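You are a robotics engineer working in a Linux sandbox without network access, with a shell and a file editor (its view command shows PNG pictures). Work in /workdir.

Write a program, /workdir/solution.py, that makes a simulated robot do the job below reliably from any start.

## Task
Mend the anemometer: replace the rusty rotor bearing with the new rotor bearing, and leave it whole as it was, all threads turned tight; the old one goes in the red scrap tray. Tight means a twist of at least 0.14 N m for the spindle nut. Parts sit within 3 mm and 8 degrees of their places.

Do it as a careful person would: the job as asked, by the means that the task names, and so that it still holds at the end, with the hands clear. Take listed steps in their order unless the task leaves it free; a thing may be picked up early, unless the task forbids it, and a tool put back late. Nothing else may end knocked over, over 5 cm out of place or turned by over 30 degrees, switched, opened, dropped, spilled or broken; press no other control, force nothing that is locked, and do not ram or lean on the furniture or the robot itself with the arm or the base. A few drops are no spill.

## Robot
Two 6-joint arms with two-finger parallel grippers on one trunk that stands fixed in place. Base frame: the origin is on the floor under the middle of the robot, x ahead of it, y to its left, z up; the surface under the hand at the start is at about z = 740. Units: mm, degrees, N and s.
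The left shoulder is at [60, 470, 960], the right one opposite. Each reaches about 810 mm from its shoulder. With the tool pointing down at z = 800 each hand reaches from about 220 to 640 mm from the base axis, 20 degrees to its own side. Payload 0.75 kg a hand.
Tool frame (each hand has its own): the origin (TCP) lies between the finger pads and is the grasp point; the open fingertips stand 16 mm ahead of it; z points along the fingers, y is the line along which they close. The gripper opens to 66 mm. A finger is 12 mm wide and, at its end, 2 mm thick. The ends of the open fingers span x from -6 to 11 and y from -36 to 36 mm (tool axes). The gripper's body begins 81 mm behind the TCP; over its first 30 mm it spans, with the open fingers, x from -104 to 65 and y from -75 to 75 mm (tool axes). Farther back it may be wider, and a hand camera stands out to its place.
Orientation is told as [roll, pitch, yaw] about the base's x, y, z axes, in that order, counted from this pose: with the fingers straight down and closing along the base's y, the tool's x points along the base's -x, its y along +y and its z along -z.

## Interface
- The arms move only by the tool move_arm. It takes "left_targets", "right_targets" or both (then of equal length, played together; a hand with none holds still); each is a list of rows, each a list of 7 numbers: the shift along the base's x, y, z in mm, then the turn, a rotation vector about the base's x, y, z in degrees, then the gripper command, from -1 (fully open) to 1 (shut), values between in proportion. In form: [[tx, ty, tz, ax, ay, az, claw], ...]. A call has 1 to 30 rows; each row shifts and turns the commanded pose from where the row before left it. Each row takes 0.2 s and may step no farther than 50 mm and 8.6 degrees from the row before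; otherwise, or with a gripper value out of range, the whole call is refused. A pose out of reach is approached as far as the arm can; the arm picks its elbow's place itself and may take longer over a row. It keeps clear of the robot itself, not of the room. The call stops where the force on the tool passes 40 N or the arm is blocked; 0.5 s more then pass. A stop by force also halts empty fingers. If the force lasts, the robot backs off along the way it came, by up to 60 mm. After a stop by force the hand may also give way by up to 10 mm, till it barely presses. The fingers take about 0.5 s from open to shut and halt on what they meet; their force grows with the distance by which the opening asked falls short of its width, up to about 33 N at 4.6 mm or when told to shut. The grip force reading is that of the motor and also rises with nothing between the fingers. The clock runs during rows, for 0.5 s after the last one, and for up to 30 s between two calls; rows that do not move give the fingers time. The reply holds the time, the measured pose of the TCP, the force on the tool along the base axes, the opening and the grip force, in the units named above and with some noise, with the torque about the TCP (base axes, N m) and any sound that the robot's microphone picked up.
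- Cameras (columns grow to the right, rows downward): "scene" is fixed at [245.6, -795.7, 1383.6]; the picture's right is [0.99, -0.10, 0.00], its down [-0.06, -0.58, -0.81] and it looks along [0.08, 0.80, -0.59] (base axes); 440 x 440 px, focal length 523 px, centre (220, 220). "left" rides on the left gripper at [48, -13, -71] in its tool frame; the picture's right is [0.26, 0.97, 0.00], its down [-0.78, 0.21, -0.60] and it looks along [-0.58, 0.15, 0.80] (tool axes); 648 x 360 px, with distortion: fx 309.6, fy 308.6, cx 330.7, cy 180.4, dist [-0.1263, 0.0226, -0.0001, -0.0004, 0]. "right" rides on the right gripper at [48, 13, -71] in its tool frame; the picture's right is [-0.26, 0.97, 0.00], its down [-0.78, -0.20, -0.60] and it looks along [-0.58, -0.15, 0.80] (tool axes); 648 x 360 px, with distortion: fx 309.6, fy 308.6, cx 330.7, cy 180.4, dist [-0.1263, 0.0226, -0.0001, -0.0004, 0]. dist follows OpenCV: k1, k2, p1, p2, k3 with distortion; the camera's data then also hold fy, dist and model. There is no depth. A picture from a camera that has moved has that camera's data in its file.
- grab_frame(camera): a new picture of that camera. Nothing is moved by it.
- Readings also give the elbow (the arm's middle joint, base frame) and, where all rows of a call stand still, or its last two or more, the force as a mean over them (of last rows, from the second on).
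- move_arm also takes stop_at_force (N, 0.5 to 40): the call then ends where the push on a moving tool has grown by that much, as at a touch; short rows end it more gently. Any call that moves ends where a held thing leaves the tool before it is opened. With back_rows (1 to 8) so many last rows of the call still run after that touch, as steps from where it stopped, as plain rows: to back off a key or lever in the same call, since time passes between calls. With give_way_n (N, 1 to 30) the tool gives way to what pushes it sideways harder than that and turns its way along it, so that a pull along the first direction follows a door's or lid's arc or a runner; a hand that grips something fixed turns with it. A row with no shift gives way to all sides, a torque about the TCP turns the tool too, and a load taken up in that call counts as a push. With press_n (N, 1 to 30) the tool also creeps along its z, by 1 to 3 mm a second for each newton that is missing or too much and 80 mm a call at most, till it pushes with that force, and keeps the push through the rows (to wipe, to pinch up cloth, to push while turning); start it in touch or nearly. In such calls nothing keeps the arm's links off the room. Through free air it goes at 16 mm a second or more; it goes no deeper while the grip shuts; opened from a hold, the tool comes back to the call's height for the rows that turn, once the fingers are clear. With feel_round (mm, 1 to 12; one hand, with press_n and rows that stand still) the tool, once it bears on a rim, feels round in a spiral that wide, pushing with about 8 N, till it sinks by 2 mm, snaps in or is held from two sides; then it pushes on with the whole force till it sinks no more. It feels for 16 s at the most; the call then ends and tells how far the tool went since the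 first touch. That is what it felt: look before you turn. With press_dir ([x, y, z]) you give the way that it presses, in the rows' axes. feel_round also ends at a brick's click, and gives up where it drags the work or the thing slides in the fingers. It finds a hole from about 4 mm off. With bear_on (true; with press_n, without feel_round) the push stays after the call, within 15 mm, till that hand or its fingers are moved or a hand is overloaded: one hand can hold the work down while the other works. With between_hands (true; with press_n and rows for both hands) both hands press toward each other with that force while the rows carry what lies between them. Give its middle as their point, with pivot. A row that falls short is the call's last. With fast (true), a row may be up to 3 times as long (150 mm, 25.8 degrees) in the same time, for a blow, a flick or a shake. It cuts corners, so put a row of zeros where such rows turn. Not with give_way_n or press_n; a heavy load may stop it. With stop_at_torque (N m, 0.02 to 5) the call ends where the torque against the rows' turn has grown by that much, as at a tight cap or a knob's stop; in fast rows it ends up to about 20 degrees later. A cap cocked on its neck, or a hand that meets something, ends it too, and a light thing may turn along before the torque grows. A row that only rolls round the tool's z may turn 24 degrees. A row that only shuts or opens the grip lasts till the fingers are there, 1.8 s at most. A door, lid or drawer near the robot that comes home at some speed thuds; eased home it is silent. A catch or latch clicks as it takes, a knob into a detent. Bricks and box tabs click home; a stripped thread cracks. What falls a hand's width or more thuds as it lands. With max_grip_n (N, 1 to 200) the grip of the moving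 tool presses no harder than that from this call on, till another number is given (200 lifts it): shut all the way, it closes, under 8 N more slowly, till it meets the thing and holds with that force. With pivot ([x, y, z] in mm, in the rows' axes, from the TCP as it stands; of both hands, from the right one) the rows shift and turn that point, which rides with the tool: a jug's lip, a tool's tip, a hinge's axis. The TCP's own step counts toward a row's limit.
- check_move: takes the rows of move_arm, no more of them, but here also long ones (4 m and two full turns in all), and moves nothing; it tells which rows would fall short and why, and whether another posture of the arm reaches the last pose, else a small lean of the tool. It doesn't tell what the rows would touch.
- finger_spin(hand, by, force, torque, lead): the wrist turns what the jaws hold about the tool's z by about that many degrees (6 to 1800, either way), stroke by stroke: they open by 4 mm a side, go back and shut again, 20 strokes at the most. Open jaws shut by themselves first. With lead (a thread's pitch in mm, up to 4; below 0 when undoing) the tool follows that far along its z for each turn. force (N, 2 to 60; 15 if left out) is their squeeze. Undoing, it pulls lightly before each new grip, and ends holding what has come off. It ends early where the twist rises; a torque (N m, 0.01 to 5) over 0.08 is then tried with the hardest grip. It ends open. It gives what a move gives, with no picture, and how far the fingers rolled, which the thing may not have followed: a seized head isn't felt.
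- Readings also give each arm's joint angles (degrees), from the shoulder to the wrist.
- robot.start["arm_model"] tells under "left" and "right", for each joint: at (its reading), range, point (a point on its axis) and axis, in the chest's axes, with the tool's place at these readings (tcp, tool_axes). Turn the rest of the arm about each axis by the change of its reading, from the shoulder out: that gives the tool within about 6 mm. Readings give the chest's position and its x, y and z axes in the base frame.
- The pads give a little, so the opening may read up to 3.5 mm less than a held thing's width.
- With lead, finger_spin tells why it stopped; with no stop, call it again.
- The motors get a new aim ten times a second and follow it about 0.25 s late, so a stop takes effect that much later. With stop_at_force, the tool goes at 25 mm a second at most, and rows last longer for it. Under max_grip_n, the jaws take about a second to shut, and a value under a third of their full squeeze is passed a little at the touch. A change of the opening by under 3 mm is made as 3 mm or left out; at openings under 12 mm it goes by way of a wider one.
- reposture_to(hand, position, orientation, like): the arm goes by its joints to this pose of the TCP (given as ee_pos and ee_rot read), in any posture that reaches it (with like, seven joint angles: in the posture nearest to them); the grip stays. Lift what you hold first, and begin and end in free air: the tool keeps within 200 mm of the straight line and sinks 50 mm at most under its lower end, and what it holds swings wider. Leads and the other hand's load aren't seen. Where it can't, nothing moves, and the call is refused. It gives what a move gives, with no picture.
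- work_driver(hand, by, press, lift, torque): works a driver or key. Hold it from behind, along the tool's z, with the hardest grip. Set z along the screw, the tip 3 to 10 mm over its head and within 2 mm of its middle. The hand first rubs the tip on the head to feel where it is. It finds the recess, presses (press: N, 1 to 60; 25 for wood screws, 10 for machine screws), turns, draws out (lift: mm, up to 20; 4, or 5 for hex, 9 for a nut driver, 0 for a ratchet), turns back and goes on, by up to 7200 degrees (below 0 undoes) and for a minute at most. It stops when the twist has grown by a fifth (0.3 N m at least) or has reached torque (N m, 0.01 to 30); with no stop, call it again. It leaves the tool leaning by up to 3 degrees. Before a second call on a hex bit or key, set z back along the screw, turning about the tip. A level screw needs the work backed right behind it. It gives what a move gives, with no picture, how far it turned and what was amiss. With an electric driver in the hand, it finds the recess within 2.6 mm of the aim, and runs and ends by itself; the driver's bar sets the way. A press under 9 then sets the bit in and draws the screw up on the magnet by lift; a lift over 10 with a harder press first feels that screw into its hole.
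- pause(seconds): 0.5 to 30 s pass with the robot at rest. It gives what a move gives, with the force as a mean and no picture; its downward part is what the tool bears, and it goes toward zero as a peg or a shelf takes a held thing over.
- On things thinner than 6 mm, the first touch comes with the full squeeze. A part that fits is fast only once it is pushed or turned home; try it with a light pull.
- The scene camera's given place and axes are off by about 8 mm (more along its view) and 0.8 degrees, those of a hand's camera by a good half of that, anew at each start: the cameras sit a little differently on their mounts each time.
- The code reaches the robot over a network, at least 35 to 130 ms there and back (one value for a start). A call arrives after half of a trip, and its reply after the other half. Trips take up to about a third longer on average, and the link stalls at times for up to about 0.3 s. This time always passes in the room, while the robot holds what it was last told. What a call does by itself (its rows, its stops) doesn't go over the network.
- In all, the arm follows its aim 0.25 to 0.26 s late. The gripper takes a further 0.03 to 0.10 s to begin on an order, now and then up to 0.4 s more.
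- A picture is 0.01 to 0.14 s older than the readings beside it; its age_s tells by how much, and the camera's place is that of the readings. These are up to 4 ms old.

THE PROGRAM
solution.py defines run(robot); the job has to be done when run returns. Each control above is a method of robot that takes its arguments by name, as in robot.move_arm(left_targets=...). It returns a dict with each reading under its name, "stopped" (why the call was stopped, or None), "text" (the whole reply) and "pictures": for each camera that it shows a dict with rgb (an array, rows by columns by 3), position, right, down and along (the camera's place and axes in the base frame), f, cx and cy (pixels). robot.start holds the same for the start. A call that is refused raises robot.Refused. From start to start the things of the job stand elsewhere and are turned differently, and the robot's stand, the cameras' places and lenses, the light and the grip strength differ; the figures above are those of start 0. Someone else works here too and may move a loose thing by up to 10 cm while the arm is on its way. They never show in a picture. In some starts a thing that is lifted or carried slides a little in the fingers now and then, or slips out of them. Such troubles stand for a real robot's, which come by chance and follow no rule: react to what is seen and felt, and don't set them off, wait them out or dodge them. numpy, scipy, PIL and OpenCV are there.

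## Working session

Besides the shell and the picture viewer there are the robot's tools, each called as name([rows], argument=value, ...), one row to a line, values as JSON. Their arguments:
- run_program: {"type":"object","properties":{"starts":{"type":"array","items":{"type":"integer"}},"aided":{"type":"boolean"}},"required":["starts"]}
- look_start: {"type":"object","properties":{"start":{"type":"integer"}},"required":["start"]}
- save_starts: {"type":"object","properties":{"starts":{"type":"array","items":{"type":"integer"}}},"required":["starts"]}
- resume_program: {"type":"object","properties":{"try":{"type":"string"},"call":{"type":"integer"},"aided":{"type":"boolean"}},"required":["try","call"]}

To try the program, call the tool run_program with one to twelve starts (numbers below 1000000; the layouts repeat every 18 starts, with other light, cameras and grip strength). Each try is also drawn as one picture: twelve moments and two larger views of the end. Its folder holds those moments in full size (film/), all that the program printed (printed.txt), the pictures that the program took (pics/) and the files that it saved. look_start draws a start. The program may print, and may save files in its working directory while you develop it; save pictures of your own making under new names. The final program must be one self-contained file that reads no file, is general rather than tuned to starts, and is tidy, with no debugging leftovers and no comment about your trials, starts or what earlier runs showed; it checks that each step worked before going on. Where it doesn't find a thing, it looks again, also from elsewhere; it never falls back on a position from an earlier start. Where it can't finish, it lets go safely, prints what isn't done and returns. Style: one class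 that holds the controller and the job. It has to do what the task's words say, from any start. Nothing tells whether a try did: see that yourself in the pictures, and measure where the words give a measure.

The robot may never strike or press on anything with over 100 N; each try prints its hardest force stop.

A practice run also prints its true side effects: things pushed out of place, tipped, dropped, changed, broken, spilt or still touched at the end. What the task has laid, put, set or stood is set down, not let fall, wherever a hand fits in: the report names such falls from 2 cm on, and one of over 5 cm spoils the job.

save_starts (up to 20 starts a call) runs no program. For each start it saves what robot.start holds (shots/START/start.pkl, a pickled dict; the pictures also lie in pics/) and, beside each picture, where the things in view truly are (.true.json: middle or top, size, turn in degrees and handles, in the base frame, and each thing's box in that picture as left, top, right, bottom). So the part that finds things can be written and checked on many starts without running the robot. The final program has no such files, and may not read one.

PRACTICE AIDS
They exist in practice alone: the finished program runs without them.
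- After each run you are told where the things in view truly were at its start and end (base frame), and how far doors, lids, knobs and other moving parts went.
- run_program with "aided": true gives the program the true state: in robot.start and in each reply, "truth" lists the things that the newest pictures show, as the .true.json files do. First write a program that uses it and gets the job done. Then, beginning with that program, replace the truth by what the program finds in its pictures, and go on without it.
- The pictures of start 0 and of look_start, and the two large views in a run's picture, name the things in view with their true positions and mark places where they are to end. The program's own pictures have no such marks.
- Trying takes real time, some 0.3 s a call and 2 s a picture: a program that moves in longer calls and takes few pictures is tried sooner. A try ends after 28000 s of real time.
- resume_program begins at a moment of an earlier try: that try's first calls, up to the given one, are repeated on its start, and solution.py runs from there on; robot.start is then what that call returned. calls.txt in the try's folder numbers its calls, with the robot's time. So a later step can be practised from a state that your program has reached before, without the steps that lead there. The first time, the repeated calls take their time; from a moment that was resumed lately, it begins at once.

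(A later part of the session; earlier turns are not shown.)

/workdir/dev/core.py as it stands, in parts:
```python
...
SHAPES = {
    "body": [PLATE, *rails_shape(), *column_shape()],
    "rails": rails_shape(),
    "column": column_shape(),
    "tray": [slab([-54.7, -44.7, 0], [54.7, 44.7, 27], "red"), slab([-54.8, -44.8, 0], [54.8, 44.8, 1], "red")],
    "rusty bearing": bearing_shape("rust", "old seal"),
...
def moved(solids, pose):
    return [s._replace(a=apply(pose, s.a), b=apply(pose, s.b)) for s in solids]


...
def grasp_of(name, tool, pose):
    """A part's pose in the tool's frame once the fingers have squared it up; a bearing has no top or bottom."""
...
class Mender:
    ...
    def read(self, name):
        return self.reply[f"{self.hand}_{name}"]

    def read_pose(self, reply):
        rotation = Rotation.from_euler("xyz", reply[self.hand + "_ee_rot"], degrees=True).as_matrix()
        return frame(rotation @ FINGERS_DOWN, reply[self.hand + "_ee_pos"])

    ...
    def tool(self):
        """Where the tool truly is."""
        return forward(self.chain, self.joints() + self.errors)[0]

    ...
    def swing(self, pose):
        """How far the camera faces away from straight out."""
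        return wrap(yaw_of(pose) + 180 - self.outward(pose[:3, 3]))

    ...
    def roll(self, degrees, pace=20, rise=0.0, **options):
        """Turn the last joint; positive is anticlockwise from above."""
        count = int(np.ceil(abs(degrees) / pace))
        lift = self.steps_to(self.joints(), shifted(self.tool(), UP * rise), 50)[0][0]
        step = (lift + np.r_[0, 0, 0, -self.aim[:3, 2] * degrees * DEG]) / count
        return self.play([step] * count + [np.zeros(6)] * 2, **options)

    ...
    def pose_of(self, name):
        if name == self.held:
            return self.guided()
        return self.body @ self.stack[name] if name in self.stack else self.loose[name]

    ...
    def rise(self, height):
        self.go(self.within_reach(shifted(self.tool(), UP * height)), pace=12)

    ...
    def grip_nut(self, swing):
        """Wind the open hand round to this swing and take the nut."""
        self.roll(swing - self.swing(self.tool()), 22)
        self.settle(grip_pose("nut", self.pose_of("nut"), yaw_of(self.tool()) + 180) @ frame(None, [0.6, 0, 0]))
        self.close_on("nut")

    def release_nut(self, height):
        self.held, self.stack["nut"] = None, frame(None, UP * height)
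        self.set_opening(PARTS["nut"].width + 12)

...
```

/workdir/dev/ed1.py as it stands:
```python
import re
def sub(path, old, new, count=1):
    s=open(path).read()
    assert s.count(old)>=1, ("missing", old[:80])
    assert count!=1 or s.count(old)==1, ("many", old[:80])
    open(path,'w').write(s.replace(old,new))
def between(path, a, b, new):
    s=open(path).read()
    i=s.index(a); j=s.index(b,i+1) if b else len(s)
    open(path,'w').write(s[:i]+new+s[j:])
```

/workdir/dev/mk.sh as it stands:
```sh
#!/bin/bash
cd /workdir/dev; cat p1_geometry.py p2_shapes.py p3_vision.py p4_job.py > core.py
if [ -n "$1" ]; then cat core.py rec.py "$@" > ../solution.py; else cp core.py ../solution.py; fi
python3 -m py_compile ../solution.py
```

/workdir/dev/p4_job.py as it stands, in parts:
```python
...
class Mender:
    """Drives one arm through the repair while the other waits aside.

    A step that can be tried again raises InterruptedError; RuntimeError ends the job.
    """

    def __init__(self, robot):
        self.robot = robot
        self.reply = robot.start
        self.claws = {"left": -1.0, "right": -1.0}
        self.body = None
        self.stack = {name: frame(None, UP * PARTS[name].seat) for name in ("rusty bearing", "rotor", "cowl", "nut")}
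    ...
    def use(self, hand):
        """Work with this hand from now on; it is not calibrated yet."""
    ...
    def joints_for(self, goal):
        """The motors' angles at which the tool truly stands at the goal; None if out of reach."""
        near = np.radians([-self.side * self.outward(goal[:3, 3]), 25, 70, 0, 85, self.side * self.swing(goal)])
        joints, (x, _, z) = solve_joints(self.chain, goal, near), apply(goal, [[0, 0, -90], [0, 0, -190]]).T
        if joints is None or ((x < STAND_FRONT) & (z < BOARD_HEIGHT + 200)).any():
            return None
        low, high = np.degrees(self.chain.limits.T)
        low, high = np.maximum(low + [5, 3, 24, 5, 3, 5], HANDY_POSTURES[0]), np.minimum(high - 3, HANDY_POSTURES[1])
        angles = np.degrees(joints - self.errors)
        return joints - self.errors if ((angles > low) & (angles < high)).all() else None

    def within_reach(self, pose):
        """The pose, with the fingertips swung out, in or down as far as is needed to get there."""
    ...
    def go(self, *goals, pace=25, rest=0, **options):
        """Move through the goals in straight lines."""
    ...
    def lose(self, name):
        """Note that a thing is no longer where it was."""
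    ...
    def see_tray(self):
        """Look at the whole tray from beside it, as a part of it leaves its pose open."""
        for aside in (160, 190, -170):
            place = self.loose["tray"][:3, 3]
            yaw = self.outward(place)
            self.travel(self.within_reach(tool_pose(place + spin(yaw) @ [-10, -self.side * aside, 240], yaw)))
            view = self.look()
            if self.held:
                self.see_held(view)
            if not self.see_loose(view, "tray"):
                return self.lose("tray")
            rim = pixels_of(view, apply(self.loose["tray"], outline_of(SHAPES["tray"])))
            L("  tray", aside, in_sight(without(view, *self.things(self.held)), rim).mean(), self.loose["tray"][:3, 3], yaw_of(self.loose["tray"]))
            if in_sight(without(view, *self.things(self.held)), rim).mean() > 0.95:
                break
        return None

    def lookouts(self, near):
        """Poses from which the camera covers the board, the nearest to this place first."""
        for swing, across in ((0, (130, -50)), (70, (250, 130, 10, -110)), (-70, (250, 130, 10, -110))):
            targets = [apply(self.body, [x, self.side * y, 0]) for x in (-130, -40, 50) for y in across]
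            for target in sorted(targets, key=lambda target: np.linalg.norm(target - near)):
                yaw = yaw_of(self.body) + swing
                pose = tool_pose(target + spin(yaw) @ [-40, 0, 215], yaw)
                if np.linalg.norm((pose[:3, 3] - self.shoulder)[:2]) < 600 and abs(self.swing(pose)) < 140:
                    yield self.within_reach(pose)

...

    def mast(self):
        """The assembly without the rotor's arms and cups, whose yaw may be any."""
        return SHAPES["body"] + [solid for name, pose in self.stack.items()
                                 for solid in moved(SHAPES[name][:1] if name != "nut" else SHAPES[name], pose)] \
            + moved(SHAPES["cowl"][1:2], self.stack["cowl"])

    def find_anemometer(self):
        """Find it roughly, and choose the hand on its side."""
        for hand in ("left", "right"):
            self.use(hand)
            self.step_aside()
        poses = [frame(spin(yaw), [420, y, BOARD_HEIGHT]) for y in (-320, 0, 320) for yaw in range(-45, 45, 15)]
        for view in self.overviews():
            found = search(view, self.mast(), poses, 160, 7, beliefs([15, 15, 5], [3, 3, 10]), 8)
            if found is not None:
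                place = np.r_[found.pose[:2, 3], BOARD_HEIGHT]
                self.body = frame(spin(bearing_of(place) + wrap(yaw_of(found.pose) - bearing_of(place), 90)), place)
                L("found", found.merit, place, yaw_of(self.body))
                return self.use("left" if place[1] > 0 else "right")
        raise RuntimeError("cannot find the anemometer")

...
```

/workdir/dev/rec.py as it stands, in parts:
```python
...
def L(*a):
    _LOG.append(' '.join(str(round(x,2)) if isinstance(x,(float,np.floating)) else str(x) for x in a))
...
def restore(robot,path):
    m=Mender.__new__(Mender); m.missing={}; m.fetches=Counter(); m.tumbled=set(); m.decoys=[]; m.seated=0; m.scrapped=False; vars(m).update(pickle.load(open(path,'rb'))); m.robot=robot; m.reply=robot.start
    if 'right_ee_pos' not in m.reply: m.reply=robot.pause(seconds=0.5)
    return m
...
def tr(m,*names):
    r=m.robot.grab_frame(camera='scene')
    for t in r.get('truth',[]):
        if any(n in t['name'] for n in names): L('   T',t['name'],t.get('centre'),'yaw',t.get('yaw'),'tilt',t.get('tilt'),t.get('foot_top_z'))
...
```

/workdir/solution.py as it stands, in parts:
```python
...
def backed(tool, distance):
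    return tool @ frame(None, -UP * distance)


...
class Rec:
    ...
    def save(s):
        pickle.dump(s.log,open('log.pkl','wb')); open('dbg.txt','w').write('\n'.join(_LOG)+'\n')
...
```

```bash
cd /workdir/runs; for s in 128 129; do echo == $s; sed -n '/KEEP on_cowl/,$p' 054_start$s/dbg.txt | grep "stroke\|torque\|T spindle\|on spindle\|lowered" | cut -c1-190 | sed 's/np.float64//g; s/array//g'; done; grep -n "def screw_down" -A26 ../dev/p4_job.py
```

```text
== 128
   T spindle nut [451.0, -59.0, 886.0] yaw -167.0 tilt 0 [876.0, 896.0]
  lowered 1.11 7.57
  stroke 117.07 299.66 False None [4.1 4.3 6.2] [0.07 0.09 0.04]
  stroke 116.03 299.29 False None [-3.1 -2.8  0. ] [0.15 0.01 0.08]
  stroke 114.99 299.49 False None [ 6.3  5.3 -1. ] [0.03 0.13 0.02]
  stroke 113.95 299.52 False None [6.3 5.3 0.5] [0.09 0.06 0.01]
  stroke 112.91 299.73 False None [5.1 5.9 3.8] [-0.1   0.2   0.01]
  stroke 111.87 299.52 False None [2.7 1.3 0.4] [-0.05  0.1   0.02]
  stroke 110.83 299.57 False None [-0.6 -1.5 -2.1] [ 0.21 -0.09  0.09]
  #610 move_arm STOPPED stopped in row 8 (right hand): the torque grew by the amount asked; the commanded pose is now the measured one
  stroke 110.0 80.6 True stopped in row 8 (right hand): the torque grew by the amount asked; the commanded pose is now the measured one [-7.6 -8.8  0. ] [ 0.13 -0.27 -0.26]
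  #616 move_arm STOPPED stopped in row 4 (right hand): the torque grew by the amount asked; the commanded pose is now the measured one
  stroke 110.0 8.92 True stopped in row 4 (right hand): the torque grew by the amount asked; the commanded pose is now the measured one [-2.7 -2.5 -0.3] [ 0.15 -0.09  0.01]
  on spindle nut ((0.91), (1.0), ([ -0.82,   0.13, 109.96,  -0.55,  -0.1 ,   0.01]))
== 129
   T spindle nut [451.0, -60.0, 886.0] yaw 117.0 tilt 1 [875.0, 896.0]
  lowered 2.08 9.33
  stroke 117.87 299.84 False None [-0.7 -1.9  8.1] [-0.08  0.14  0.06]
  stroke 116.83 299.85 False None [1.6 0.4 0.7] [-0.03  0.08  0.03]
  stroke 115.79 299.61 False None [-5.6 -6.9  0.6] [0.26 0.04 0.04]
  stroke 114.75 299.55 False None [-4.9 -4.2 -0.2] [ 0.19 -0.1   0.05]
  stroke 113.71 299.43 False None [3.7 3.5 3.1] [-0.14  0.12  0.06]
  stroke 112.67 299.7 False None [-2.4 -2.4 -0.1] [ 0.24 -0.07  0.01]
  stroke 111.63 299.37 False None [1.2 0.6 2.9] [-0.21 -0.08  0.01]
  #585 move_arm STOPPED stopped in row 6 (right hand): the torque grew by the amount asked; the commanded pose is now the measured one
  stroke 110.59 60.98 True stopped in row 6 (right hand): the torque grew by the amount asked; the commanded pose is now the measured one [3.6 3.3 2.9] [-0.12  0.1  -0.16]
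  #591 move_arm STOPPED stopped in row 12 (right hand): the torque grew by the amount asked; the commanded pose is now the measured one
  stroke 110.38 38.49 True stopped in row 12 (right hand): the torque grew by the amount asked; the commanded pose is now the measured one [3.3 3.6 1.4] [-0.14  0.05 -0.14]
  on spindle nut ((0.9), (1.0), ([ -0.56,  -0.16, 110.56,   0.14,   0.12,   0.  ]))
1110:    def screw_down(self):
1111-        """Turn the nut stroke by stroke till it resists, and then slowly till it is tight."""
1112-        seat, snug = PARTS["nut"].seat, False
1113-        if not self.held:
1114-            self.go(shifted(self.approach("nut"), UP * 6), pace=10)
1115-        for _ in range(14):
1116-            if not self.held:
1117-                self.grip_nut(60 if snug else STROKE / 2 - 5)
1118-            height, before = self.height_of("nut"), self.swing(self.tool())
1119-            if snug:
1120-                resisted = not self.roll(-100, 4, stop_at_torque=TIGHTENING_TORQUE)
1121-            else:
1122-                resisted = not self.roll(-STROKE, 12, stop_at_torque=0.12)
1123-            turned = (before - self.swing(self.tool()) + 20) % 360 - 20
1124-            L("  stroke", height, turned, resisted, self.reply["stopped"], np.array(self.read("force")), np.array(self.read("torque")))
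1125-            self.ease_off()
1126-            self.release_nut(max(seat, height - THREAD_PITCH * turned / 360))
1127-            if snug and resisted:
1128-                return
1129-            snug = resisted
1130-        raise InterruptedError("the nut does not get tight")
1131-
1132-    def rotor_turn(self):
1133-        """How far the rotor on the spindle has to be turned to stand as it did."""
1134-        return wrap(self.rotor_yaw - yaw_of(self.stack["rotor"]), 120)
1135-
1136-    def install(self, name):
```

```bash
cd /workdir/dev; sed -n 578,592p ../runs/054_start129/calls.txt | tr '\n' ';'; cat > f6.py <<'E'
def mark(m,tag): pass
def job(robot):
    m=restore(robot,'/workdir/runs/054_start129/state_on_nut.pkl')
    m.aim=m.read_pose(m.reply); m.claws['right']=1.0
    m.held='nut'; m.grasp=grasp_of('nut',m.tool(),m.pose_of('nut')); m.stack.pop('nut')
    tr(m,'nut','body')
    for t in (0.06,0.1,0.14,0.18,0.22,0.26,0.3,0.36,0.44):
        b=m.swing(m.tool())
        ok=m.roll(-100,4,stop_at_torque=t)
        L('torque',t,ok,'turned',b-m.swing(m.tool()),np.array(m.read('torque')),[s for s in m.reply['text'].split('\n') if 'sound' in s or 'crack' in s])
        m.release_nut(110); tr(m,'nut','body'); m.grip_nut(60)
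    m.release_nut(110); m.rise(60)
E
./mk.sh f6.py
```

```text
578 798.2 s move_arm;579 799.6 s move_arm;580 805.7 s move_arm;581 807.1 s move_arm;582 810.9 s move_arm;583 811.9 s move_arm;584 813.3 s move_arm;585 815.3 s move_arm;586 817.1 s move_arm;587 818.5 s move_arm;588 819.6 s move_arm;589 820.6 s move_arm;590 822.0 s move_arm;591 826.1 s move_arm;592 828.0 s move_arm;
```

resume_program(try="054_start129", call=584, aided=true)

```text
start 129: the program ran to its end; ended at 894 s after 69 calls; force stops 0; side effects: none; picture: runs/055_start129/film.png
truly, at the start (base frame, mm): new rotor bearing middle [341.0, -169.0, 757.0], turned 69.0 degrees; cup rotor middle [447.0, -79.0, 836.0], turned -90.0 degrees; rain cowl middle [450.0, -60.0, 853.0], turned -90.0 degrees; spindle nut middle [450.0, -60.0, 870.0], turned -90.0 degrees; rusty rotor bearing middle [450.0, -60.0, 819.0], turned -90.0 degrees; red scrap tray inside top [472.0, -237.0, 754.0], turned -94.0 degrees; scrap tray middle [472.0, -237.0, 764.0], turned -94.0 degrees; anemometer body middle [450.0, -60.0, 811.0], turned -90.0 degrees; anemometer kit board middle [420.0, -60.0, 749.0], turned -90.0 degrees; anemometer leaflet middle [698.0, -155.0, 873.0], turned -90.0 degrees
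truly, at the end (base frame, mm): new rotor bearing middle [449.0, -60.0, 819.0], turned 68.0 degrees; cup rotor middle [447.0, -79.0, 836.0], turned -90.0 degrees; rain cowl middle [450.0, -60.0, 853.0], turned -90.0 degrees; spindle nut middle [450.0, -60.0, 870.0], turned 114.0 degrees; rusty rotor bearing middle [472.0, -237.0, 761.0], turned -133.0 degrees; red scrap tray inside top [472.0, -237.0, 754.0], turned -94.0 degrees; anemometer body middle [450.0, -60.0, 811.0], turned -91.0 degrees; anemometer kit board middle [420.0, -60.0, 749.0], turned -90.0 degrees; scrap tray middle [472.0, -237.0, 764.0], turned -94.0 degrees; anemometer leaflet middle [698.0, -155.0, 873.0], turned -90.0 degrees
```

```bash
cd /workdir/runs; grep -v "settle\|nudge\|STOPPED\|T anemometer" 055_start129/dbg.txt | cut -c1-170
```

```text
   T spindle nut [450.0, -60.0, 871.0] yaw 178.0 tilt 0 [861.0, 881.0]
torque 0.06 False turned 41.12 [-0.24 -0.01 -0.06] []
   T spindle nut [450.0, -60.0, 870.0] yaw 138.0 tilt 0 [860.0, 880.0]
torque 0.1 False turned 6.52 [-0.22  0.14 -0.16] []
   T spindle nut [450.0, -60.0, 870.0] yaw 133.0 tilt 0 [860.0, 880.0]
torque 0.14 False turned 5.6 [-0.21  0.18 -0.19] []
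   T spindle nut [450.0, -60.0, 870.0] yaw 127.0 tilt 0 [860.0, 880.0]
torque 0.18 False turned 5.13 [-0.14  0.16 -0.21] []
   T spindle nut [450.0, -60.0, 870.0] yaw 121.0 tilt 0 [860.0, 880.0]
torque 0.22 False turned 3.11 [-0.2   0.07 -0.09] []
   T spindle nut [450.0, -60.0, 870.0] yaw 116.0 tilt 0 [860.0, 880.0]
torque 0.26 False turned 2.47 [-0.14 -0.01 -0.06] []
   T spindle nut [450.0, -60.0, 870.0] yaw 115.0 tilt 0 [860.0, 880.0]
torque 0.3 False turned 1.09 [ 0.1  -0.19  0.03] []
   T spindle nut [450.0, -60.0, 870.0] yaw 114.0 tilt 0 [860.0, 880.0]
torque 0.36 False turned 1.88 [ 0.01 -0.11 -0.08] []
   T spindle nut [450.0, -60.0, 870.0] yaw 114.0 tilt 0 [860.0, 880.0]
torque 0.44 False turned 40.09 [-0.1   0.04  0.02] []
   T spindle nut [450.0, -60.0, 870.0] yaw 114.0 tilt 0 [860.0, 880.0]
```

```bash
cd /workdir/dev; cat > ed54.py <<'E'
from ed1 import *
P='p4_job.py'
sub(P,'''                return self.lose("tray")
''','''                self.lose("tray")
                break
''')
sub(P,'''                break
        return None

    def lookouts''','''                break

    def lookouts''')
between(P,'    def mast(self','    def find_anemometer','''    def mast(self):
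        """The assembly without the rotor's arms and cups, whose yaw may be any, and without hidden faces."""
        counts = {"rusty bearing": 1, "rotor": 1, "cowl": 2, "nut": None}
        return SHAPES["body"] + [solid for name, pose in self.stack.items()
                                 for solid in moved(SHAPES[name][:counts[name]], pose)]

''')
E
python3 ed54.py; grep -n "def mend" -B14 -A16 p4_job.py; grep -n "def set_down" -A22 p4_job.py; grep -n "def find_anemometer" -A16 p4_job.py
```

```text
1246-                    raise
1247-        raise RuntimeError("the work makes no headway")
1248-
1249-    def give_up(self, trouble):
1250-        """Put down what is held, get clear and tell what is left undone."""
1251-        L("GIVE UP", traceback.format_exc())
1252-        for action in (self.get_clear, lambda: self.held and self.set_down(), lambda: self.rise(60)):
1253-            with suppress(InterruptedError, RuntimeError):
1254-                if self.body is not None:
1255-                    action()
1256-        undone = [f"the {name} is not fitted" for name in ASSEMBLY[self.seated:]]
1257-        undone += [] if self.scrapped else ["the rusty bearing is not in the tray"]
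1258-        print(f"Stopped because {trouble}. Not done: {'; '.join(undone)}.")
1259-
1260:    def mend(self):
1261-        try:
1262-            self.find_anemometer()
1263-            self.calibrate()
1264-            self.feel_friction()
1265-            self.missing = {name: apply(self.body, [-130, self.side * 130, 0]) for name in ("tray", "new bearing")}
1266-            self.survey()
1267-            mark(self, "ready")
1268-            self.work()
1269-            print("The anemometer has its new bearing, the nut is tight and the rusty bearing is in the tray.")
1270-        except (InterruptedError, RuntimeError) as trouble:
1271-            self.give_up(trouble)
877:    def set_down(self):
878-        """Put the rusty bearing into the tray or another part onto the board, and see that it stays there."""
879-        name = self.held
880-        place = self.over_tray() if name == "rusty bearing" else self.over_board()
881-        if self.lower(place, 3.5, 2.0) > 6:
882-            raise InterruptedError(f"the {name} met something on its way down")
883-        self.let_go()
884-        if topples(name, place):
885-            self.lose(name)
886-            return self.go(self.within_reach(backed(self.tool(), 90)), pace=6)
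887-        if tilt_of(self.loose[name]) > 10:
888-            self.tumbled.add(name)
889-        self.go(self.within_reach(backed(self.tool(), 45)), pace=12)
890-        self.scrapped = self.scrapped or name == "rusty bearing"
891-        self.see_again(self.look(), name)
892-        tr(self, name.split()[0])
893-
894-    # -- taking apart -------------------------------------------------------------------------
895-
896-    def body_lift(self):
897-        """How far the body has been dragged up from the board."""
898-        view = self.look()
899-        self.see_held(view)
558:    def find_anemometer(self):
559-        """Find it roughly, and choose the hand on its side."""
560-        for hand in ("left", "right"):
561-            self.use(hand)
562-            self.step_aside()
563-        poses = [frame(spin(yaw), [420, y, BOARD_HEIGHT]) for y in (-320, 0, 320) for yaw in range(-45, 45, 15)]
564-        for view in self.overviews():
565-            found = search(view, self.mast(), poses, 160, 7, beliefs([15, 15, 5], [3, 3, 10]), 8)
566-            if found is not None:
567-                place = np.r_[found.pose[:2, 3], BOARD_HEIGHT]
568-                self.body = frame(spin(bearing_of(place) + wrap(yaw_of(found.pose) - bearing_of(place), 90)), place)
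569-                L("found", found.merit, place, yaw_of(self.body))
570-                return self.use("left" if place[1] > 0 else "right")
571-        raise RuntimeError("cannot find the anemometer")
572-
573-    def adjust(self, sightings, fingers):
574-        """Find the joints' errors, the camera's mount and the body's pose that explain the sightings."""
```

```bash
cd /workdir/dev; python3 - <<'E'
from ed1 import *
P='p4_job.py'
sub(P,'with suppress(InterruptedError, RuntimeError):','with suppress(Exception):')
sub(P,'except (InterruptedError, RuntimeError) as trouble:','except Exception as trouble:')
sub(P,'''            return self.go(self.within_reach(backed(self.tool(), 90)), pace=6)
''','''            self.go(self.within_reach(backed(self.tool(), 90)), pace=6)
            return
''')
sub(P,'''                return self.use("left" if place[1] > 0 else "right")
''','''                self.use("left" if place[1] > 0 else "right")
                return
''')
sub(P,'''    A step that can be tried again raises InterruptedError; RuntimeError ends the job.''','''    A step that can be tried again raises InterruptedError; any other error ends the job.''')
E
python3 clean.py; grep -n "return None$" ../solution.py | wc -l; grep -n -i "debug\|truth\|start [0-9]\|trial\|pickle\|open(" ../solution.py
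```

```text
leftover set()
2006 lines
5
```

run_program(starts=[136,137,138,139,140,141,142,143,144,145,146,147])

```text
start 136: the program ran to its end; ended at 829 s after 581 calls; force stops 0; side effects: none; picture: runs/056_start136/film.png
truly, at the start (base frame, mm): new rotor bearing middle [357.0, -217.0, 757.0], turned 144.0 degrees; cup rotor middle [447.0, -79.0, 836.0], turned -90.0 degrees; rain cowl middle [450.0, -60.0, 853.0], turned -90.0 degrees; spindle nut middle [450.0, -60.0, 870.0], turned -90.0 degrees; rusty rotor bearing middle [450.0, -60.0, 819.0], turned -90.0 degrees; red scrap tray inside top [490.0, -320.0, 754.0], turned -90.0 degrees; anemometer body middle [450.0, -60.0, 811.0], turned -90.0 degrees; anemometer kit board middle [420.0, -60.0, 749.0], turned -90.0 degrees; scrap tray middle [490.0, -320.0, 764.0], turned -90.0 degrees; anemometer leaflet middle [703.0, 0.0, 873.0], turned -90.0 degrees
truly, at the end (base frame, mm): new rotor bearing middle [450.0, -59.0, 819.0], turned 152.0 degrees; cup rotor middle [446.0, -79.0, 836.0], turned -90.0 degrees; rain cowl middle [449.0, -59.0, 853.0], turned -96.0 degrees; spindle nut middle [450.0, -60.0, 870.0], turned 152.0 degrees; anemometer body middle [450.0, -60.0, 811.0], turned -91.0 degrees; anemometer kit board middle [420.0, -60.0, 749.0], turned -90.0 degrees; anemometer leaflet middle [703.0, 0.0, 873.0], turned -90.0 degrees; scrap tray middle [490.0, -320.0, 764.0], turned -90.0 degrees
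The anemometer has its new bearing, the nut is tight and the rusty bearing is in the tray.

start 137: the program ran to its end; ended at 841 s after 594 calls; force stops 0; side effects: none; picture: runs/056_start137/film.png
truly, at the start (base frame, mm): new rotor bearing middle [310.0, -173.0, 757.0], turned 23.0 degrees; cup rotor middle [447.0, -79.0, 836.0], turned -90.0 degrees; rain cowl middle [450.0, -60.0, 853.0], turned -90.0 degrees; spindle nut middle [450.0, -60.0, 870.0], turned -90.0 degrees; rusty rotor bearing middle [450.0, -60.0, 819.0], turned -90.0 degrees; red scrap tray inside top [490.0, -320.0, 754.0], turned -90.0 degrees; scrap tray middle [490.0, -320.0, 764.0], turned -90.0 degrees; anemometer body middle [450.0, -60.0, 811.0], turned -90.0 degrees; anemometer kit board middle [420.0, -60.0, 749.0], turned -90.0 degrees
truly, at the end (base frame, mm): new rotor bearing middle [449.0, -60.0, 819.0], turned 17.0 degrees; cup rotor middle [446.0, -79.0, 836.0], turned -91.0 degrees; rain cowl middle [449.0, -61.0, 853.0], turned -97.0 degrees; spindle nut middle [449.0, -61.0, 870.0], turned 124.0 degrees; rusty rotor bearing middle [489.0, -321.0, 761.0], turned -133.0 degrees; red scrap tray inside top [490.0, -320.0, 754.0], turned -90.0 degrees; anemometer body middle [449.0, -61.0, 811.0], turned -90.0 degrees; anemometer kit board middle [420.0, -60.0, 749.0], turned -90.0 degrees; anemometer leaflet middle [716.0, 47.0, 873.0], turned -93.0 degrees; scrap tray middle [490.0, -320.0, 764.0], turned -90.0 degrees
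The anemometer has its new bearing, the nut is tight and the rusty bearing is in the tray.

start 138: the program ran to its end; ended at 818 s after 583 calls; force stops 0; side effects: none; picture: runs/056_start138/film.png
truly, at the start (base frame, mm): new rotor bearing middle [485.0, -184.0, 757.0], turned 56.0 degrees; cup rotor middle [447.0, -79.0, 836.0], turned -90.0 degrees; rain cowl middle [450.0, -60.0, 853.0], turned -90.0 degrees; spindle nut middle [450.0, -60.0, 870.0], turned -90.0 degrees; rusty rotor bearing middle [450.0, -60.0, 819.0], turned -90.0 degrees; red scrap tray inside top [374.0, -251.0, 754.0], turned -169.0 degrees; scrap tray middle [374.0, -251.0, 764.0], turned -169.0 degrees; anemometer body middle [450.0, -60.0, 811.0], turned -90.0 degrees; anemometer kit board middle [420.0, -60.0, 749.0], turned -90.0 degrees
truly, at the end (base frame, mm): cup rotor middle [447.0, -80.0, 836.0], turned -91.0 degrees; rain cowl middle [450.0, -61.0, 853.0], turned -97.0 degrees; spindle nut middle [450.0, -61.0, 870.0], turned 144.0 degrees; rusty rotor bearing middle [375.0, -249.0, 761.0], turned -49.0 degrees; red scrap tray inside top [374.0, -251.0, 754.0], turned -169.0 degrees; anemometer body middle [450.0, -61.0, 811.0], turned -90.0 degrees; anemometer kit board middle [420.0, -60.0, 749.0], turned -90.0 degrees; scrap tray middle [374.0, -251.0, 764.0], turned -169.0 degrees; anemometer leaflet middle [734.0, 30.0, 873.0], turned -93.0 degrees
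The anemometer has its new bearing, the nut is tight and the rusty bearing is in the tray.

start 139: the program ran to its end; ended at 796 s after 566 calls; force stops 0; side effects: none; picture: runs/056_start139/film.png
truly, at the start (base frame, mm): new rotor bearing middle [359.0, -178.0, 757.0], turned -124.0 degrees; cup rotor middle [447.0, -79.0, 836.0], turned -90.0 degrees; rain cowl middle [450.0, -60.0, 853.0], turned -90.0 degrees; spindle nut middle [450.0, -60.0, 870.0], turned -90.0 degrees; rusty rotor bearing middle [450.0, -60.0, 819.0], turned -90.0 degrees; red scrap tray inside top [391.0, -294.0, 754.0], turned -49.0 degrees; anemometer body middle [450.0, -60.0, 811.0], turned -90.0 degrees; anemometer kit board middle [420.0, -60.0, 749.0], turned -90.0 degrees; scrap tray middle [391.0, -294.0, 764.0], turned -49.0 degrees
truly, at the end (base frame, mm): new rotor bearing middle [449.0, -60.0, 819.0], turned -122.0 degrees; cup rotor middle [446.0, -79.0, 836.0], turned -91.0 degrees; rain cowl middle [450.0, -60.0, 853.0], turned -93.0 degrees; spindle nut middle [449.0, -61.0, 870.0], turned 174.0 degrees; rusty rotor bearing middle [388.0, -295.0, 761.0], turned -95.0 degrees; red scrap tray inside top [391.0, -294.0, 754.0], turned -49.0 degrees; anemometer body middle [449.0, -61.0, 811.0], turned -90.0 degrees; anemometer kit board middle [420.0, -60.0, 749.0], turned -90.0 degrees; anemometer leaflet middle [735.0, -83.0, 873.0], turned -92.0 degrees; scrap tray middle [391.0, -294.0, 764.0], turned -49.0 degrees
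The anemometer has its new bearing, the nut is tight and the rusty bearing is in the tray.

start 140: the program ran to its end; ended at 1191 s after 805 calls; force stops 0; side effects: none; picture: runs/056_start140/film.png
truly, at the start (base frame, mm): new rotor bearing middle [526.0, 165.0, 757.0], turned -68.0 degrees; cup rotor middle [442.0, 260.0, 836.0], turned -45.0 degrees; rain cowl middle [431.0, 276.0, 853.0], turned -45.0 degrees; spindle nut middle [431.0, 276.0, 870.0], turned -45.0 degrees; rusty rotor bearing middle [431.0, 276.0, 819.0], turned -45.0 degrees; red scrap tray inside top [458.0, 42.0, 754.0], turned -131.0 degrees; wire brush middle [658.0, -445.0, 870.0], turned -135.0 degrees; anemometer body middle [431.0, 276.0, 811.0], turned -45.0 degrees; anemometer kit board middle [410.0, 255.0, 749.0], turned -45.0 degrees; anemometer leaflet middle [666.0, 473.0, 873.0], turned -63.0 degrees; base plate middle [778.0, -566.0, 856.0], turned -135.0 degrees; scrap tray middle [458.0, 42.0, 764.0], turned -131.0 degrees
truly, at the end (base frame, mm): cup rotor middle [442.0, 261.0, 836.0], turned -44.0 degrees; rain cowl middle [431.0, 277.0, 853.0], turned -44.0 degrees; spindle nut middle [431.0, 277.0, 870.0], turned -47.0 degrees; rusty rotor bearing middle [456.0, 42.0, 761.0], turned -62.0 degrees; red scrap tray inside top [458.0, 42.0, 754.0], turned -131.0 degrees; anemometer body middle [431.0, 277.0, 811.0], turned -45.0 degrees; anemometer kit board middle [410.0, 255.0, 749.0], turned -45.0 degrees; scrap tray middle [458.0, 42.0, 764.0], turned -131.0 degrees; anemometer leaflet middle [666.0, 473.0, 873.0], turned -63.0 degrees; wire brush middle [658.0, -445.0, 870.0], turned -135.0 degrees
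The anemometer has its new bearing, the nut is tight and the rusty bearing is in the tray.

start 141: the program ran to its end; ended at 892 s after 650 calls; force stops 0; side effects: none; picture: runs/056_start141/film.png
truly, at the start (base frame, mm): new rotor bearing middle [381.0, -194.0, 757.0], turned -52.0 degrees; cup rotor middle [397.0, -79.0, 836.0], turned -90.0 degrees; rain cowl middle [400.0, -60.0, 853.0], turned -90.0 degrees; spindle nut middle [400.0, -60.0, 870.0], turned -90.0 degrees; rusty rotor bearing middle [400.0, -60.0, 819.0], turned -90.0 degrees; red scrap tray inside top [440.0, -320.0, 754.0], turned -90.0 degrees; anemometer body middle [400.0, -60.0, 811.0], turned -90.0 degrees; anemometer kit board middle [370.0, -60.0, 749.0], turned -90.0 degrees; scrap tray middle [440.0, -320.0, 764.0], turned -90.0 degrees; anemometer leaflet middle [677.0, -132.0, 873.0], turned -84.0 degrees
truly, at the end (base frame, mm): new rotor bearing middle [399.0, -61.0, 819.0], turned -42.0 degrees; cup rotor middle [396.0, -80.0, 836.0], turned -90.0 degrees; rain cowl middle [400.0, -61.0, 853.0], turned -3.0 degrees; spindle nut middle [399.0, -61.0, 870.0], turned 145.0 degrees; rusty rotor bearing middle [438.0, -321.0, 761.0], turned -149.0 degrees; red scrap tray inside top [440.0, -320.0, 754.0], turned -90.0 degrees; anemometer body middle [399.0, -61.0, 811.0], turned -90.0 degrees; anemometer kit board middle [370.0, -60.0, 749.0], turned -90.0 degrees; anemometer leaflet middle [677.0, -132.0, 873.0], turned -84.0 degrees; scrap tray middle [440.0, -320.0, 764.0], turned -90.0 degrees; orange t-shirt middle [583.0, 463.0, 784.0], its own corners (two of the hem, then the upper outer ends) [[574.0, 557.0, 744.0], [602.0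, 453.0, 742.0], [454.0, 544.0, 752.0], [642.0, 532.0, 741.0]], the middle of its top edge [550.0, 353.0, 744.0], 12% lying open
The anemometer has its new bearing, the nut is tight and the rusty bearing is in the tray.

start 142: the program ran to its end; ended at 867 s after 622 calls; force stops 0; side effects: none; picture: runs/056_start142/film.png
truly, at the start (base frame, mm): new rotor bearing middle [378.0, -16.0, 757.0], turned -99.0 degrees; cup rotor middle [347.0, -129.0, 836.0], turned -90.0 degrees; rain cowl middle [350.0, -110.0, 853.0], turned -90.0 degrees; spindle nut middle [350.0, -110.0, 870.0], turned -90.0 degrees; rusty rotor bearing middle [350.0, -110.0, 819.0], turned -90.0 degrees; red scrap tray inside top [324.0, -323.0, 754.0], turned -24.0 degrees; anemometer body middle [350.0, -110.0, 811.0], turned -90.0 degrees; anemometer kit board middle [320.0, -110.0, 749.0], turned -90.0 degrees; scrap tray middle [324.0, -323.0, 764.0], turned -24.0 degrees; anemometer leaflet middle [655.0, -93.0, 873.0], turned -78.0 degrees
truly, at the end (base frame, mm): new rotor bearing middle [350.0, -110.0, 819.0], turned -120.0 degrees; cup rotor middle [346.0, -128.0, 836.0], turned -92.0 degrees; rain cowl middle [350.0, -110.0, 853.0], turned -98.0 degrees; spindle nut middle [350.0, -110.0, 870.0], turned 133.0 degrees; rusty rotor bearing middle [322.0, -322.0, 761.0], turned -76.0 degrees; red scrap tray inside top [324.0, -323.0, 754.0], turned -24.0 degrees; anemometer body middle [350.0, -110.0, 811.0], turned -91.0 degrees; anemometer kit board middle [320.0, -110.0, 749.0], turned -90.0 degrees; scrap tray middle [324.0, -323.0, 764.0], turned -24.0 degrees; anemometer leaflet middle [655.0, -93.0, 873.0], turned -78.0 degrees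; orange t-shirt middle [532.0, 413.0, 784.0], its own corners (two of the hem, then the upper outer ends) [[524.0, 507.0, 744.0], [552.0, 403.0, 742.0], [404.0, 494.0, 752.0], [592.0, 482.0, 741.0]], the middle of its top edge [500.0, 303.0, 744.0], 12% lying open
The anemometer has its new bearing, the nut is tight and the rusty bearing is in the tray.

start 143: the program ran to its end; ended at 850 s after 629 calls; force stops 0; side effects: none; picture: runs/056_start143/film.png
truly, at the start (base frame, mm): new rotor bearing middle [325.0, -165.0, 757.0], turned 168.0 degrees; cup rotor middle [397.0, -79.0, 836.0], turned -90.0 degrees; rain cowl middle [400.0, -60.0, 853.0], turned -90.0 degrees; spindle nut middle [400.0, -60.0, 870.0], turned -90.0 degrees; rusty rotor bearing middle [400.0, -60.0, 819.0], turned -90.0 degrees; red scrap tray inside top [352.0, -260.0, 754.0], turned 4.0 degrees; anemometer body middle [400.0, -60.0, 811.0], turned -90.0 degrees; anemometer kit board middle [370.0, -60.0, 749.0], turned -90.0 degrees; scrap tray middle [352.0, -260.0, 764.0], turned 4.0 degrees
truly, at the end (base frame, mm): new rotor bearing middle [399.0, -61.0, 819.0], turned 168.0 degrees; cup rotor middle [397.0, -79.0, 836.0], turned -91.0 degrees; rain cowl middle [400.0, -60.0, 853.0], turned -94.0 degrees; spindle nut middle [400.0, -61.0, 870.0], turned 132.0 degrees; rusty rotor bearing middle [352.0, -259.0, 761.0], turned -39.0 degrees; red scrap tray inside top [352.0, -260.0, 754.0], turned 5.0 degrees; anemometer body middle [400.0, -61.0, 811.0], turned -90.0 degrees; anemometer kit board middle [370.0, -60.0, 749.0], turned -90.0 degrees; scrap tray middle [352.0, -260.0, 764.0], turned 5.0 degrees; anemometer leaflet middle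 [681.0, 30.0, 873.0], turned -81.0 degrees; orange t-shirt middle [583.0, 463.0, 784.0], its own corners (two of the hem, then the upper outer ends) [[574.0, 557.0, 744.0], [602.0, 453.0, 742.0], [454.0, 544.0, 752.0], [642.0, 532.0, 741.0]], the middle of its top edge [550.0, 353.0, 744.0], 12% lying open
The anemometer has its new bearing, the nut is tight and the rusty bearing is in the tray.

start 144: the program ran to its end; ended at 870 s after 629 calls; force stops 0; side effects: none; picture: runs/056_start144/film.png
truly, at the start (base frame, mm): new rotor bearing middle [327.0, -190.0, 757.0], turned -45.0 degrees; cup rotor middle [347.0, -79.0, 836.0], turned -90.0 degrees; rain cowl middle [350.0, -60.0, 853.0], turned -90.0 degrees; spindle nut middle [350.0, -60.0, 870.0], turned -90.0 degrees; rusty rotor bearing middle [350.0, -60.0, 819.0], turned -90.0 degrees; red scrap tray inside top [390.0, -320.0, 754.0], turned -90.0 degrees; anemometer body middle [350.0, -60.0, 811.0], turned -90.0 degrees; anemometer kit board middle [320.0, -60.0, 749.0], turned -90.0 degrees; anemometer leaflet middle [628.0, -65.0, 873.0], turned -81.0 degrees; scrap tray middle [390.0, -320.0, 764.0], turned -90.0 degrees
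truly, at the end (base frame, mm): new rotor bearing middle [350.0, -60.0, 819.0], turned -38.0 degrees; cup rotor middle [346.0, -79.0, 836.0], turned -90.0 degrees; rain cowl middle [350.0, -60.0, 853.0], turned -127.0 degrees; spindle nut middle [349.0, -60.0, 870.0], turned 108.0 degrees; rusty rotor bearing middle [391.0, -320.0, 761.0], turned -150.0 degrees; red scrap tray inside top [390.0, -320.0, 754.0], turned -90.0 degrees; anemometer body middle [349.0, -60.0, 811.0], turned -91.0 degrees; anemometer kit board middle [320.0, -60.0, 749.0], turned -90.0 degrees; anemometer leaflet middle [628.0, -65.0, 873.0], turned -81.0 degrees; scrap tray middle [390.0, -320.0, 764.0], turned -90.0 degrees; orange t-shirt middle [532.0, 463.0, 784.0], its own corners (two of the hem, then the upper outer ends) [[524.0, 557.0, 744.0], [552.0, 453.0, 742.0], [403.0, 544.0, 752.0], [592.0, 532.0, 741.0]], the middle of its top edge [500.0, 353.0, 744.0], 12% lying open
The anemometer has its new bearing, the nut is tight and the rusty bearing is in the tray.

start 145: the program ran to its end; ended at 885 s after 643 calls; force stops 0; side effects: none; picture: runs/056_start145/film.png
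truly, at the start (base frame, mm): new rotor bearing middle [289.0, -200.0, 757.0], turned -101.0 degrees; cup rotor middle [397.0, -79.0, 836.0], turned -90.0 degrees; rain cowl middle [400.0, -60.0, 853.0], turned -90.0 degrees; spindle nut middle [400.0, -60.0, 870.0], turned -90.0 degrees; rusty rotor bearing middle [400.0, -60.0, 819.0], turned -90.0 degrees; red scrap tray inside top [440.0, -320.0, 754.0], turned -90.0 degrees; anemometer body middle [400.0, -60.0, 811.0], turned -90.0 degrees; scrap tray middle [440.0, -320.0, 764.0], turned -90.0 degrees; anemometer kit board middle [370.0, -60.0, 749.0], turned -90.0 degrees; anemometer leaflet middle [666.0, -52.0, 873.0], turned -85.0 degrees
truly, at the end (base frame, mm): cup rotor middle [396.0, -79.0, 836.0], turned -91.0 degrees; rain cowl middle [400.0, -60.0, 853.0], turned -1.0 degrees; spindle nut middle [399.0, -60.0, 870.0], turned 118.0 degrees; rusty rotor bearing middle [437.0, -321.0, 761.0], turned -141.0 degrees; red scrap tray inside top [440.0, -320.0, 754.0], turned -90.0 degrees; anemometer body middle [399.0, -60.0, 811.0], turned -90.0 degrees; anemometer kit board middle [370.0, -60.0, 749.0], turned -90.0 degrees; anemometer leaflet middle [666.0, -52.0, 873.0], turned -85.0 degrees; scrap tray middle [440.0, -320.0, 764.0], turned -90.0 degrees; orange t-shirt middle [583.0, 463.0, 784.0], its own corners (two of the hem, then the upper outer ends) [[574.0, 557.0, 744.0], [602.0, 453.0, 742.0], [454.0, 544.0, 752.0], [642.0, 532.0, 741.0]], the middle of its top edge [550.0, 353.0, 744.0], 12% lying open
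The anemometer has its new bearing, the nut is tight and the rusty bearing is in the tray.

start 146: the program ran to its end; ended at 867 s after 641 calls; force stops 0; side effects: none; picture: runs/056_start146/film.png
truly, at the start (base frame, mm): new rotor bearing middle [467.0, 22.0, 757.0], turned 12.0 degrees; cup rotor middle [447.0, -79.0, 836.0], turned -90.0 degrees; rain cowl middle [450.0, -60.0, 853.0], turned -90.0 degrees; spindle nut middle [450.0, -60.0, 870.0], turned -90.0 degrees; rusty rotor bearing middle [450.0, -60.0, 819.0], turned -90.0 degrees; red scrap tray inside top [416.0, -235.0, 754.0], turned -36.0 degrees; scrap tray middle [416.0, -235.0, 764.0], turned -36.0 degrees; anemometer body middle [450.0, -60.0, 811.0], turned -90.0 degrees; anemometer kit board middle [420.0, -60.0, 749.0], turned -90.0 degrees; anemometer leaflet middle [764.0, -103.0, 873.0], turned -106.0 degrees
truly, at the end (base frame, mm): new rotor bearing middle [451.0, -60.0, 819.0], turned 133.0 degrees; cup rotor middle [447.0, -79.0, 836.0], turned -92.0 degrees; rain cowl middle [451.0, -60.0, 853.0], turned -95.0 degrees; spindle nut middle [450.0, -60.0, 870.0], turned -171.0 degrees; rusty rotor bearing middle [416.0, -234.0, 761.0], turned -85.0 degrees; red scrap tray inside top [416.0, -235.0, 754.0], turned -36.0 degrees; anemometer body middle [450.0, -60.0, 811.0], turned -90.0 degrees; anemometer kit board middle [420.0, -60.0, 749.0], turned -90.0 degrees; scrap tray middle [416.0, -235.0, 764.0], turned -36.0 degrees; anemometer leaflet middle [764.0, -103.0, 873.0], turned -106.0 degrees
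The anemometer has its new bearing, the nut is tight and the rusty bearing is in the tray.

start 147: the program ran to its end; ended at 797 s after 572 calls; force stops 0; side effects: none; picture: runs/056_start147/film.png
truly, at the start (base frame, mm): new rotor bearing middle [341.0, -169.0, 757.0], turned 69.0 degrees; cup rotor middle [447.0, -79.0, 836.0], turned -90.0 degrees; rain cowl middle [450.0, -60.0, 853.0], turned -90.0 degrees; spindle nut middle [450.0, -60.0, 870.0], turned -90.0 degrees; rusty rotor bearing middle [450.0, -60.0, 819.0], turned -90.0 degrees; red scrap tray inside top [472.0, -237.0, 754.0], turned -94.0 degrees; scrap tray middle [472.0, -237.0, 764.0], turned -94.0 degrees; anemometer body middle [450.0, -60.0, 811.0], turned -90.0 degrees; anemometer kit board middle [420.0, -60.0, 749.0], turned -90.0 degrees; anemometer leaflet middle [698.0, -155.0, 873.0], turned -90.0 degrees
truly, at the end (base frame, mm): new rotor bearing middle [450.0, -60.0, 819.0], turned 67.0 degrees; cup rotor middle [446.0, -78.0, 836.0], turned -92.0 degrees; rain cowl middle [450.0, -59.0, 853.0], turned -72.0 degrees; spindle nut middle [450.0, -60.0, 870.0], turned 145.0 degrees; rusty rotor bearing middle [472.0, -236.0, 761.0], turned -153.0 degrees; red scrap tray inside top [472.0, -237.0, 754.0], turned -94.0 degrees; anemometer body middle [450.0, -60.0, 811.0], turned -91.0 degrees; anemometer kit board middle [420.0, -60.0, 749.0], turned -90.0 degrees; scrap tray middle [472.0, -237.0, 764.0], turned -94.0 degrees; anemometer leaflet middle [698.0, -155.0, 873.0], turned -90.0 degrees
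The anemometer has its new bearing, the nut is tight and the rusty bearing is in the tray.
```

```bash
cd /workdir/runs; cp ../solution.py ../dev/clean_056.txt; cat > ../dev/mont.py <<'E'
import sys,glob
from PIL import Image, ImageDraw
run,lo,hi,cols,W=sys.argv[1],int(sys.argv[2]),int(sys.argv[3]),int(sys.argv[4]),int(sys.argv[5])
fs=[f for f in sorted(glob.glob(f'/workdir/runs/{run}/pics/*.png')) if 'scene' not in f and lo<=int(f.split('/')[-1].split('_')[0])<=hi]
H=W*360//648; im=Image.new('RGB',(W*cols,H*((len(fs)+cols-1)//cols)))
for k,f in enumerate(fs):
    a=Image.open(f).convert('RGB').resize((W,H)); ImageDraw.Draw(a).text((4,4),f.split('/')[-1].split('_')[0],fill=(255,255,0)); im.paste(a,(W*(k%cols),H*(k//cols)))
im.save('/tmp/m.png'); print(len(fs))
E
python3 ../dev/mont.py 056_start140 330 900 9 216
```

```text
65
```

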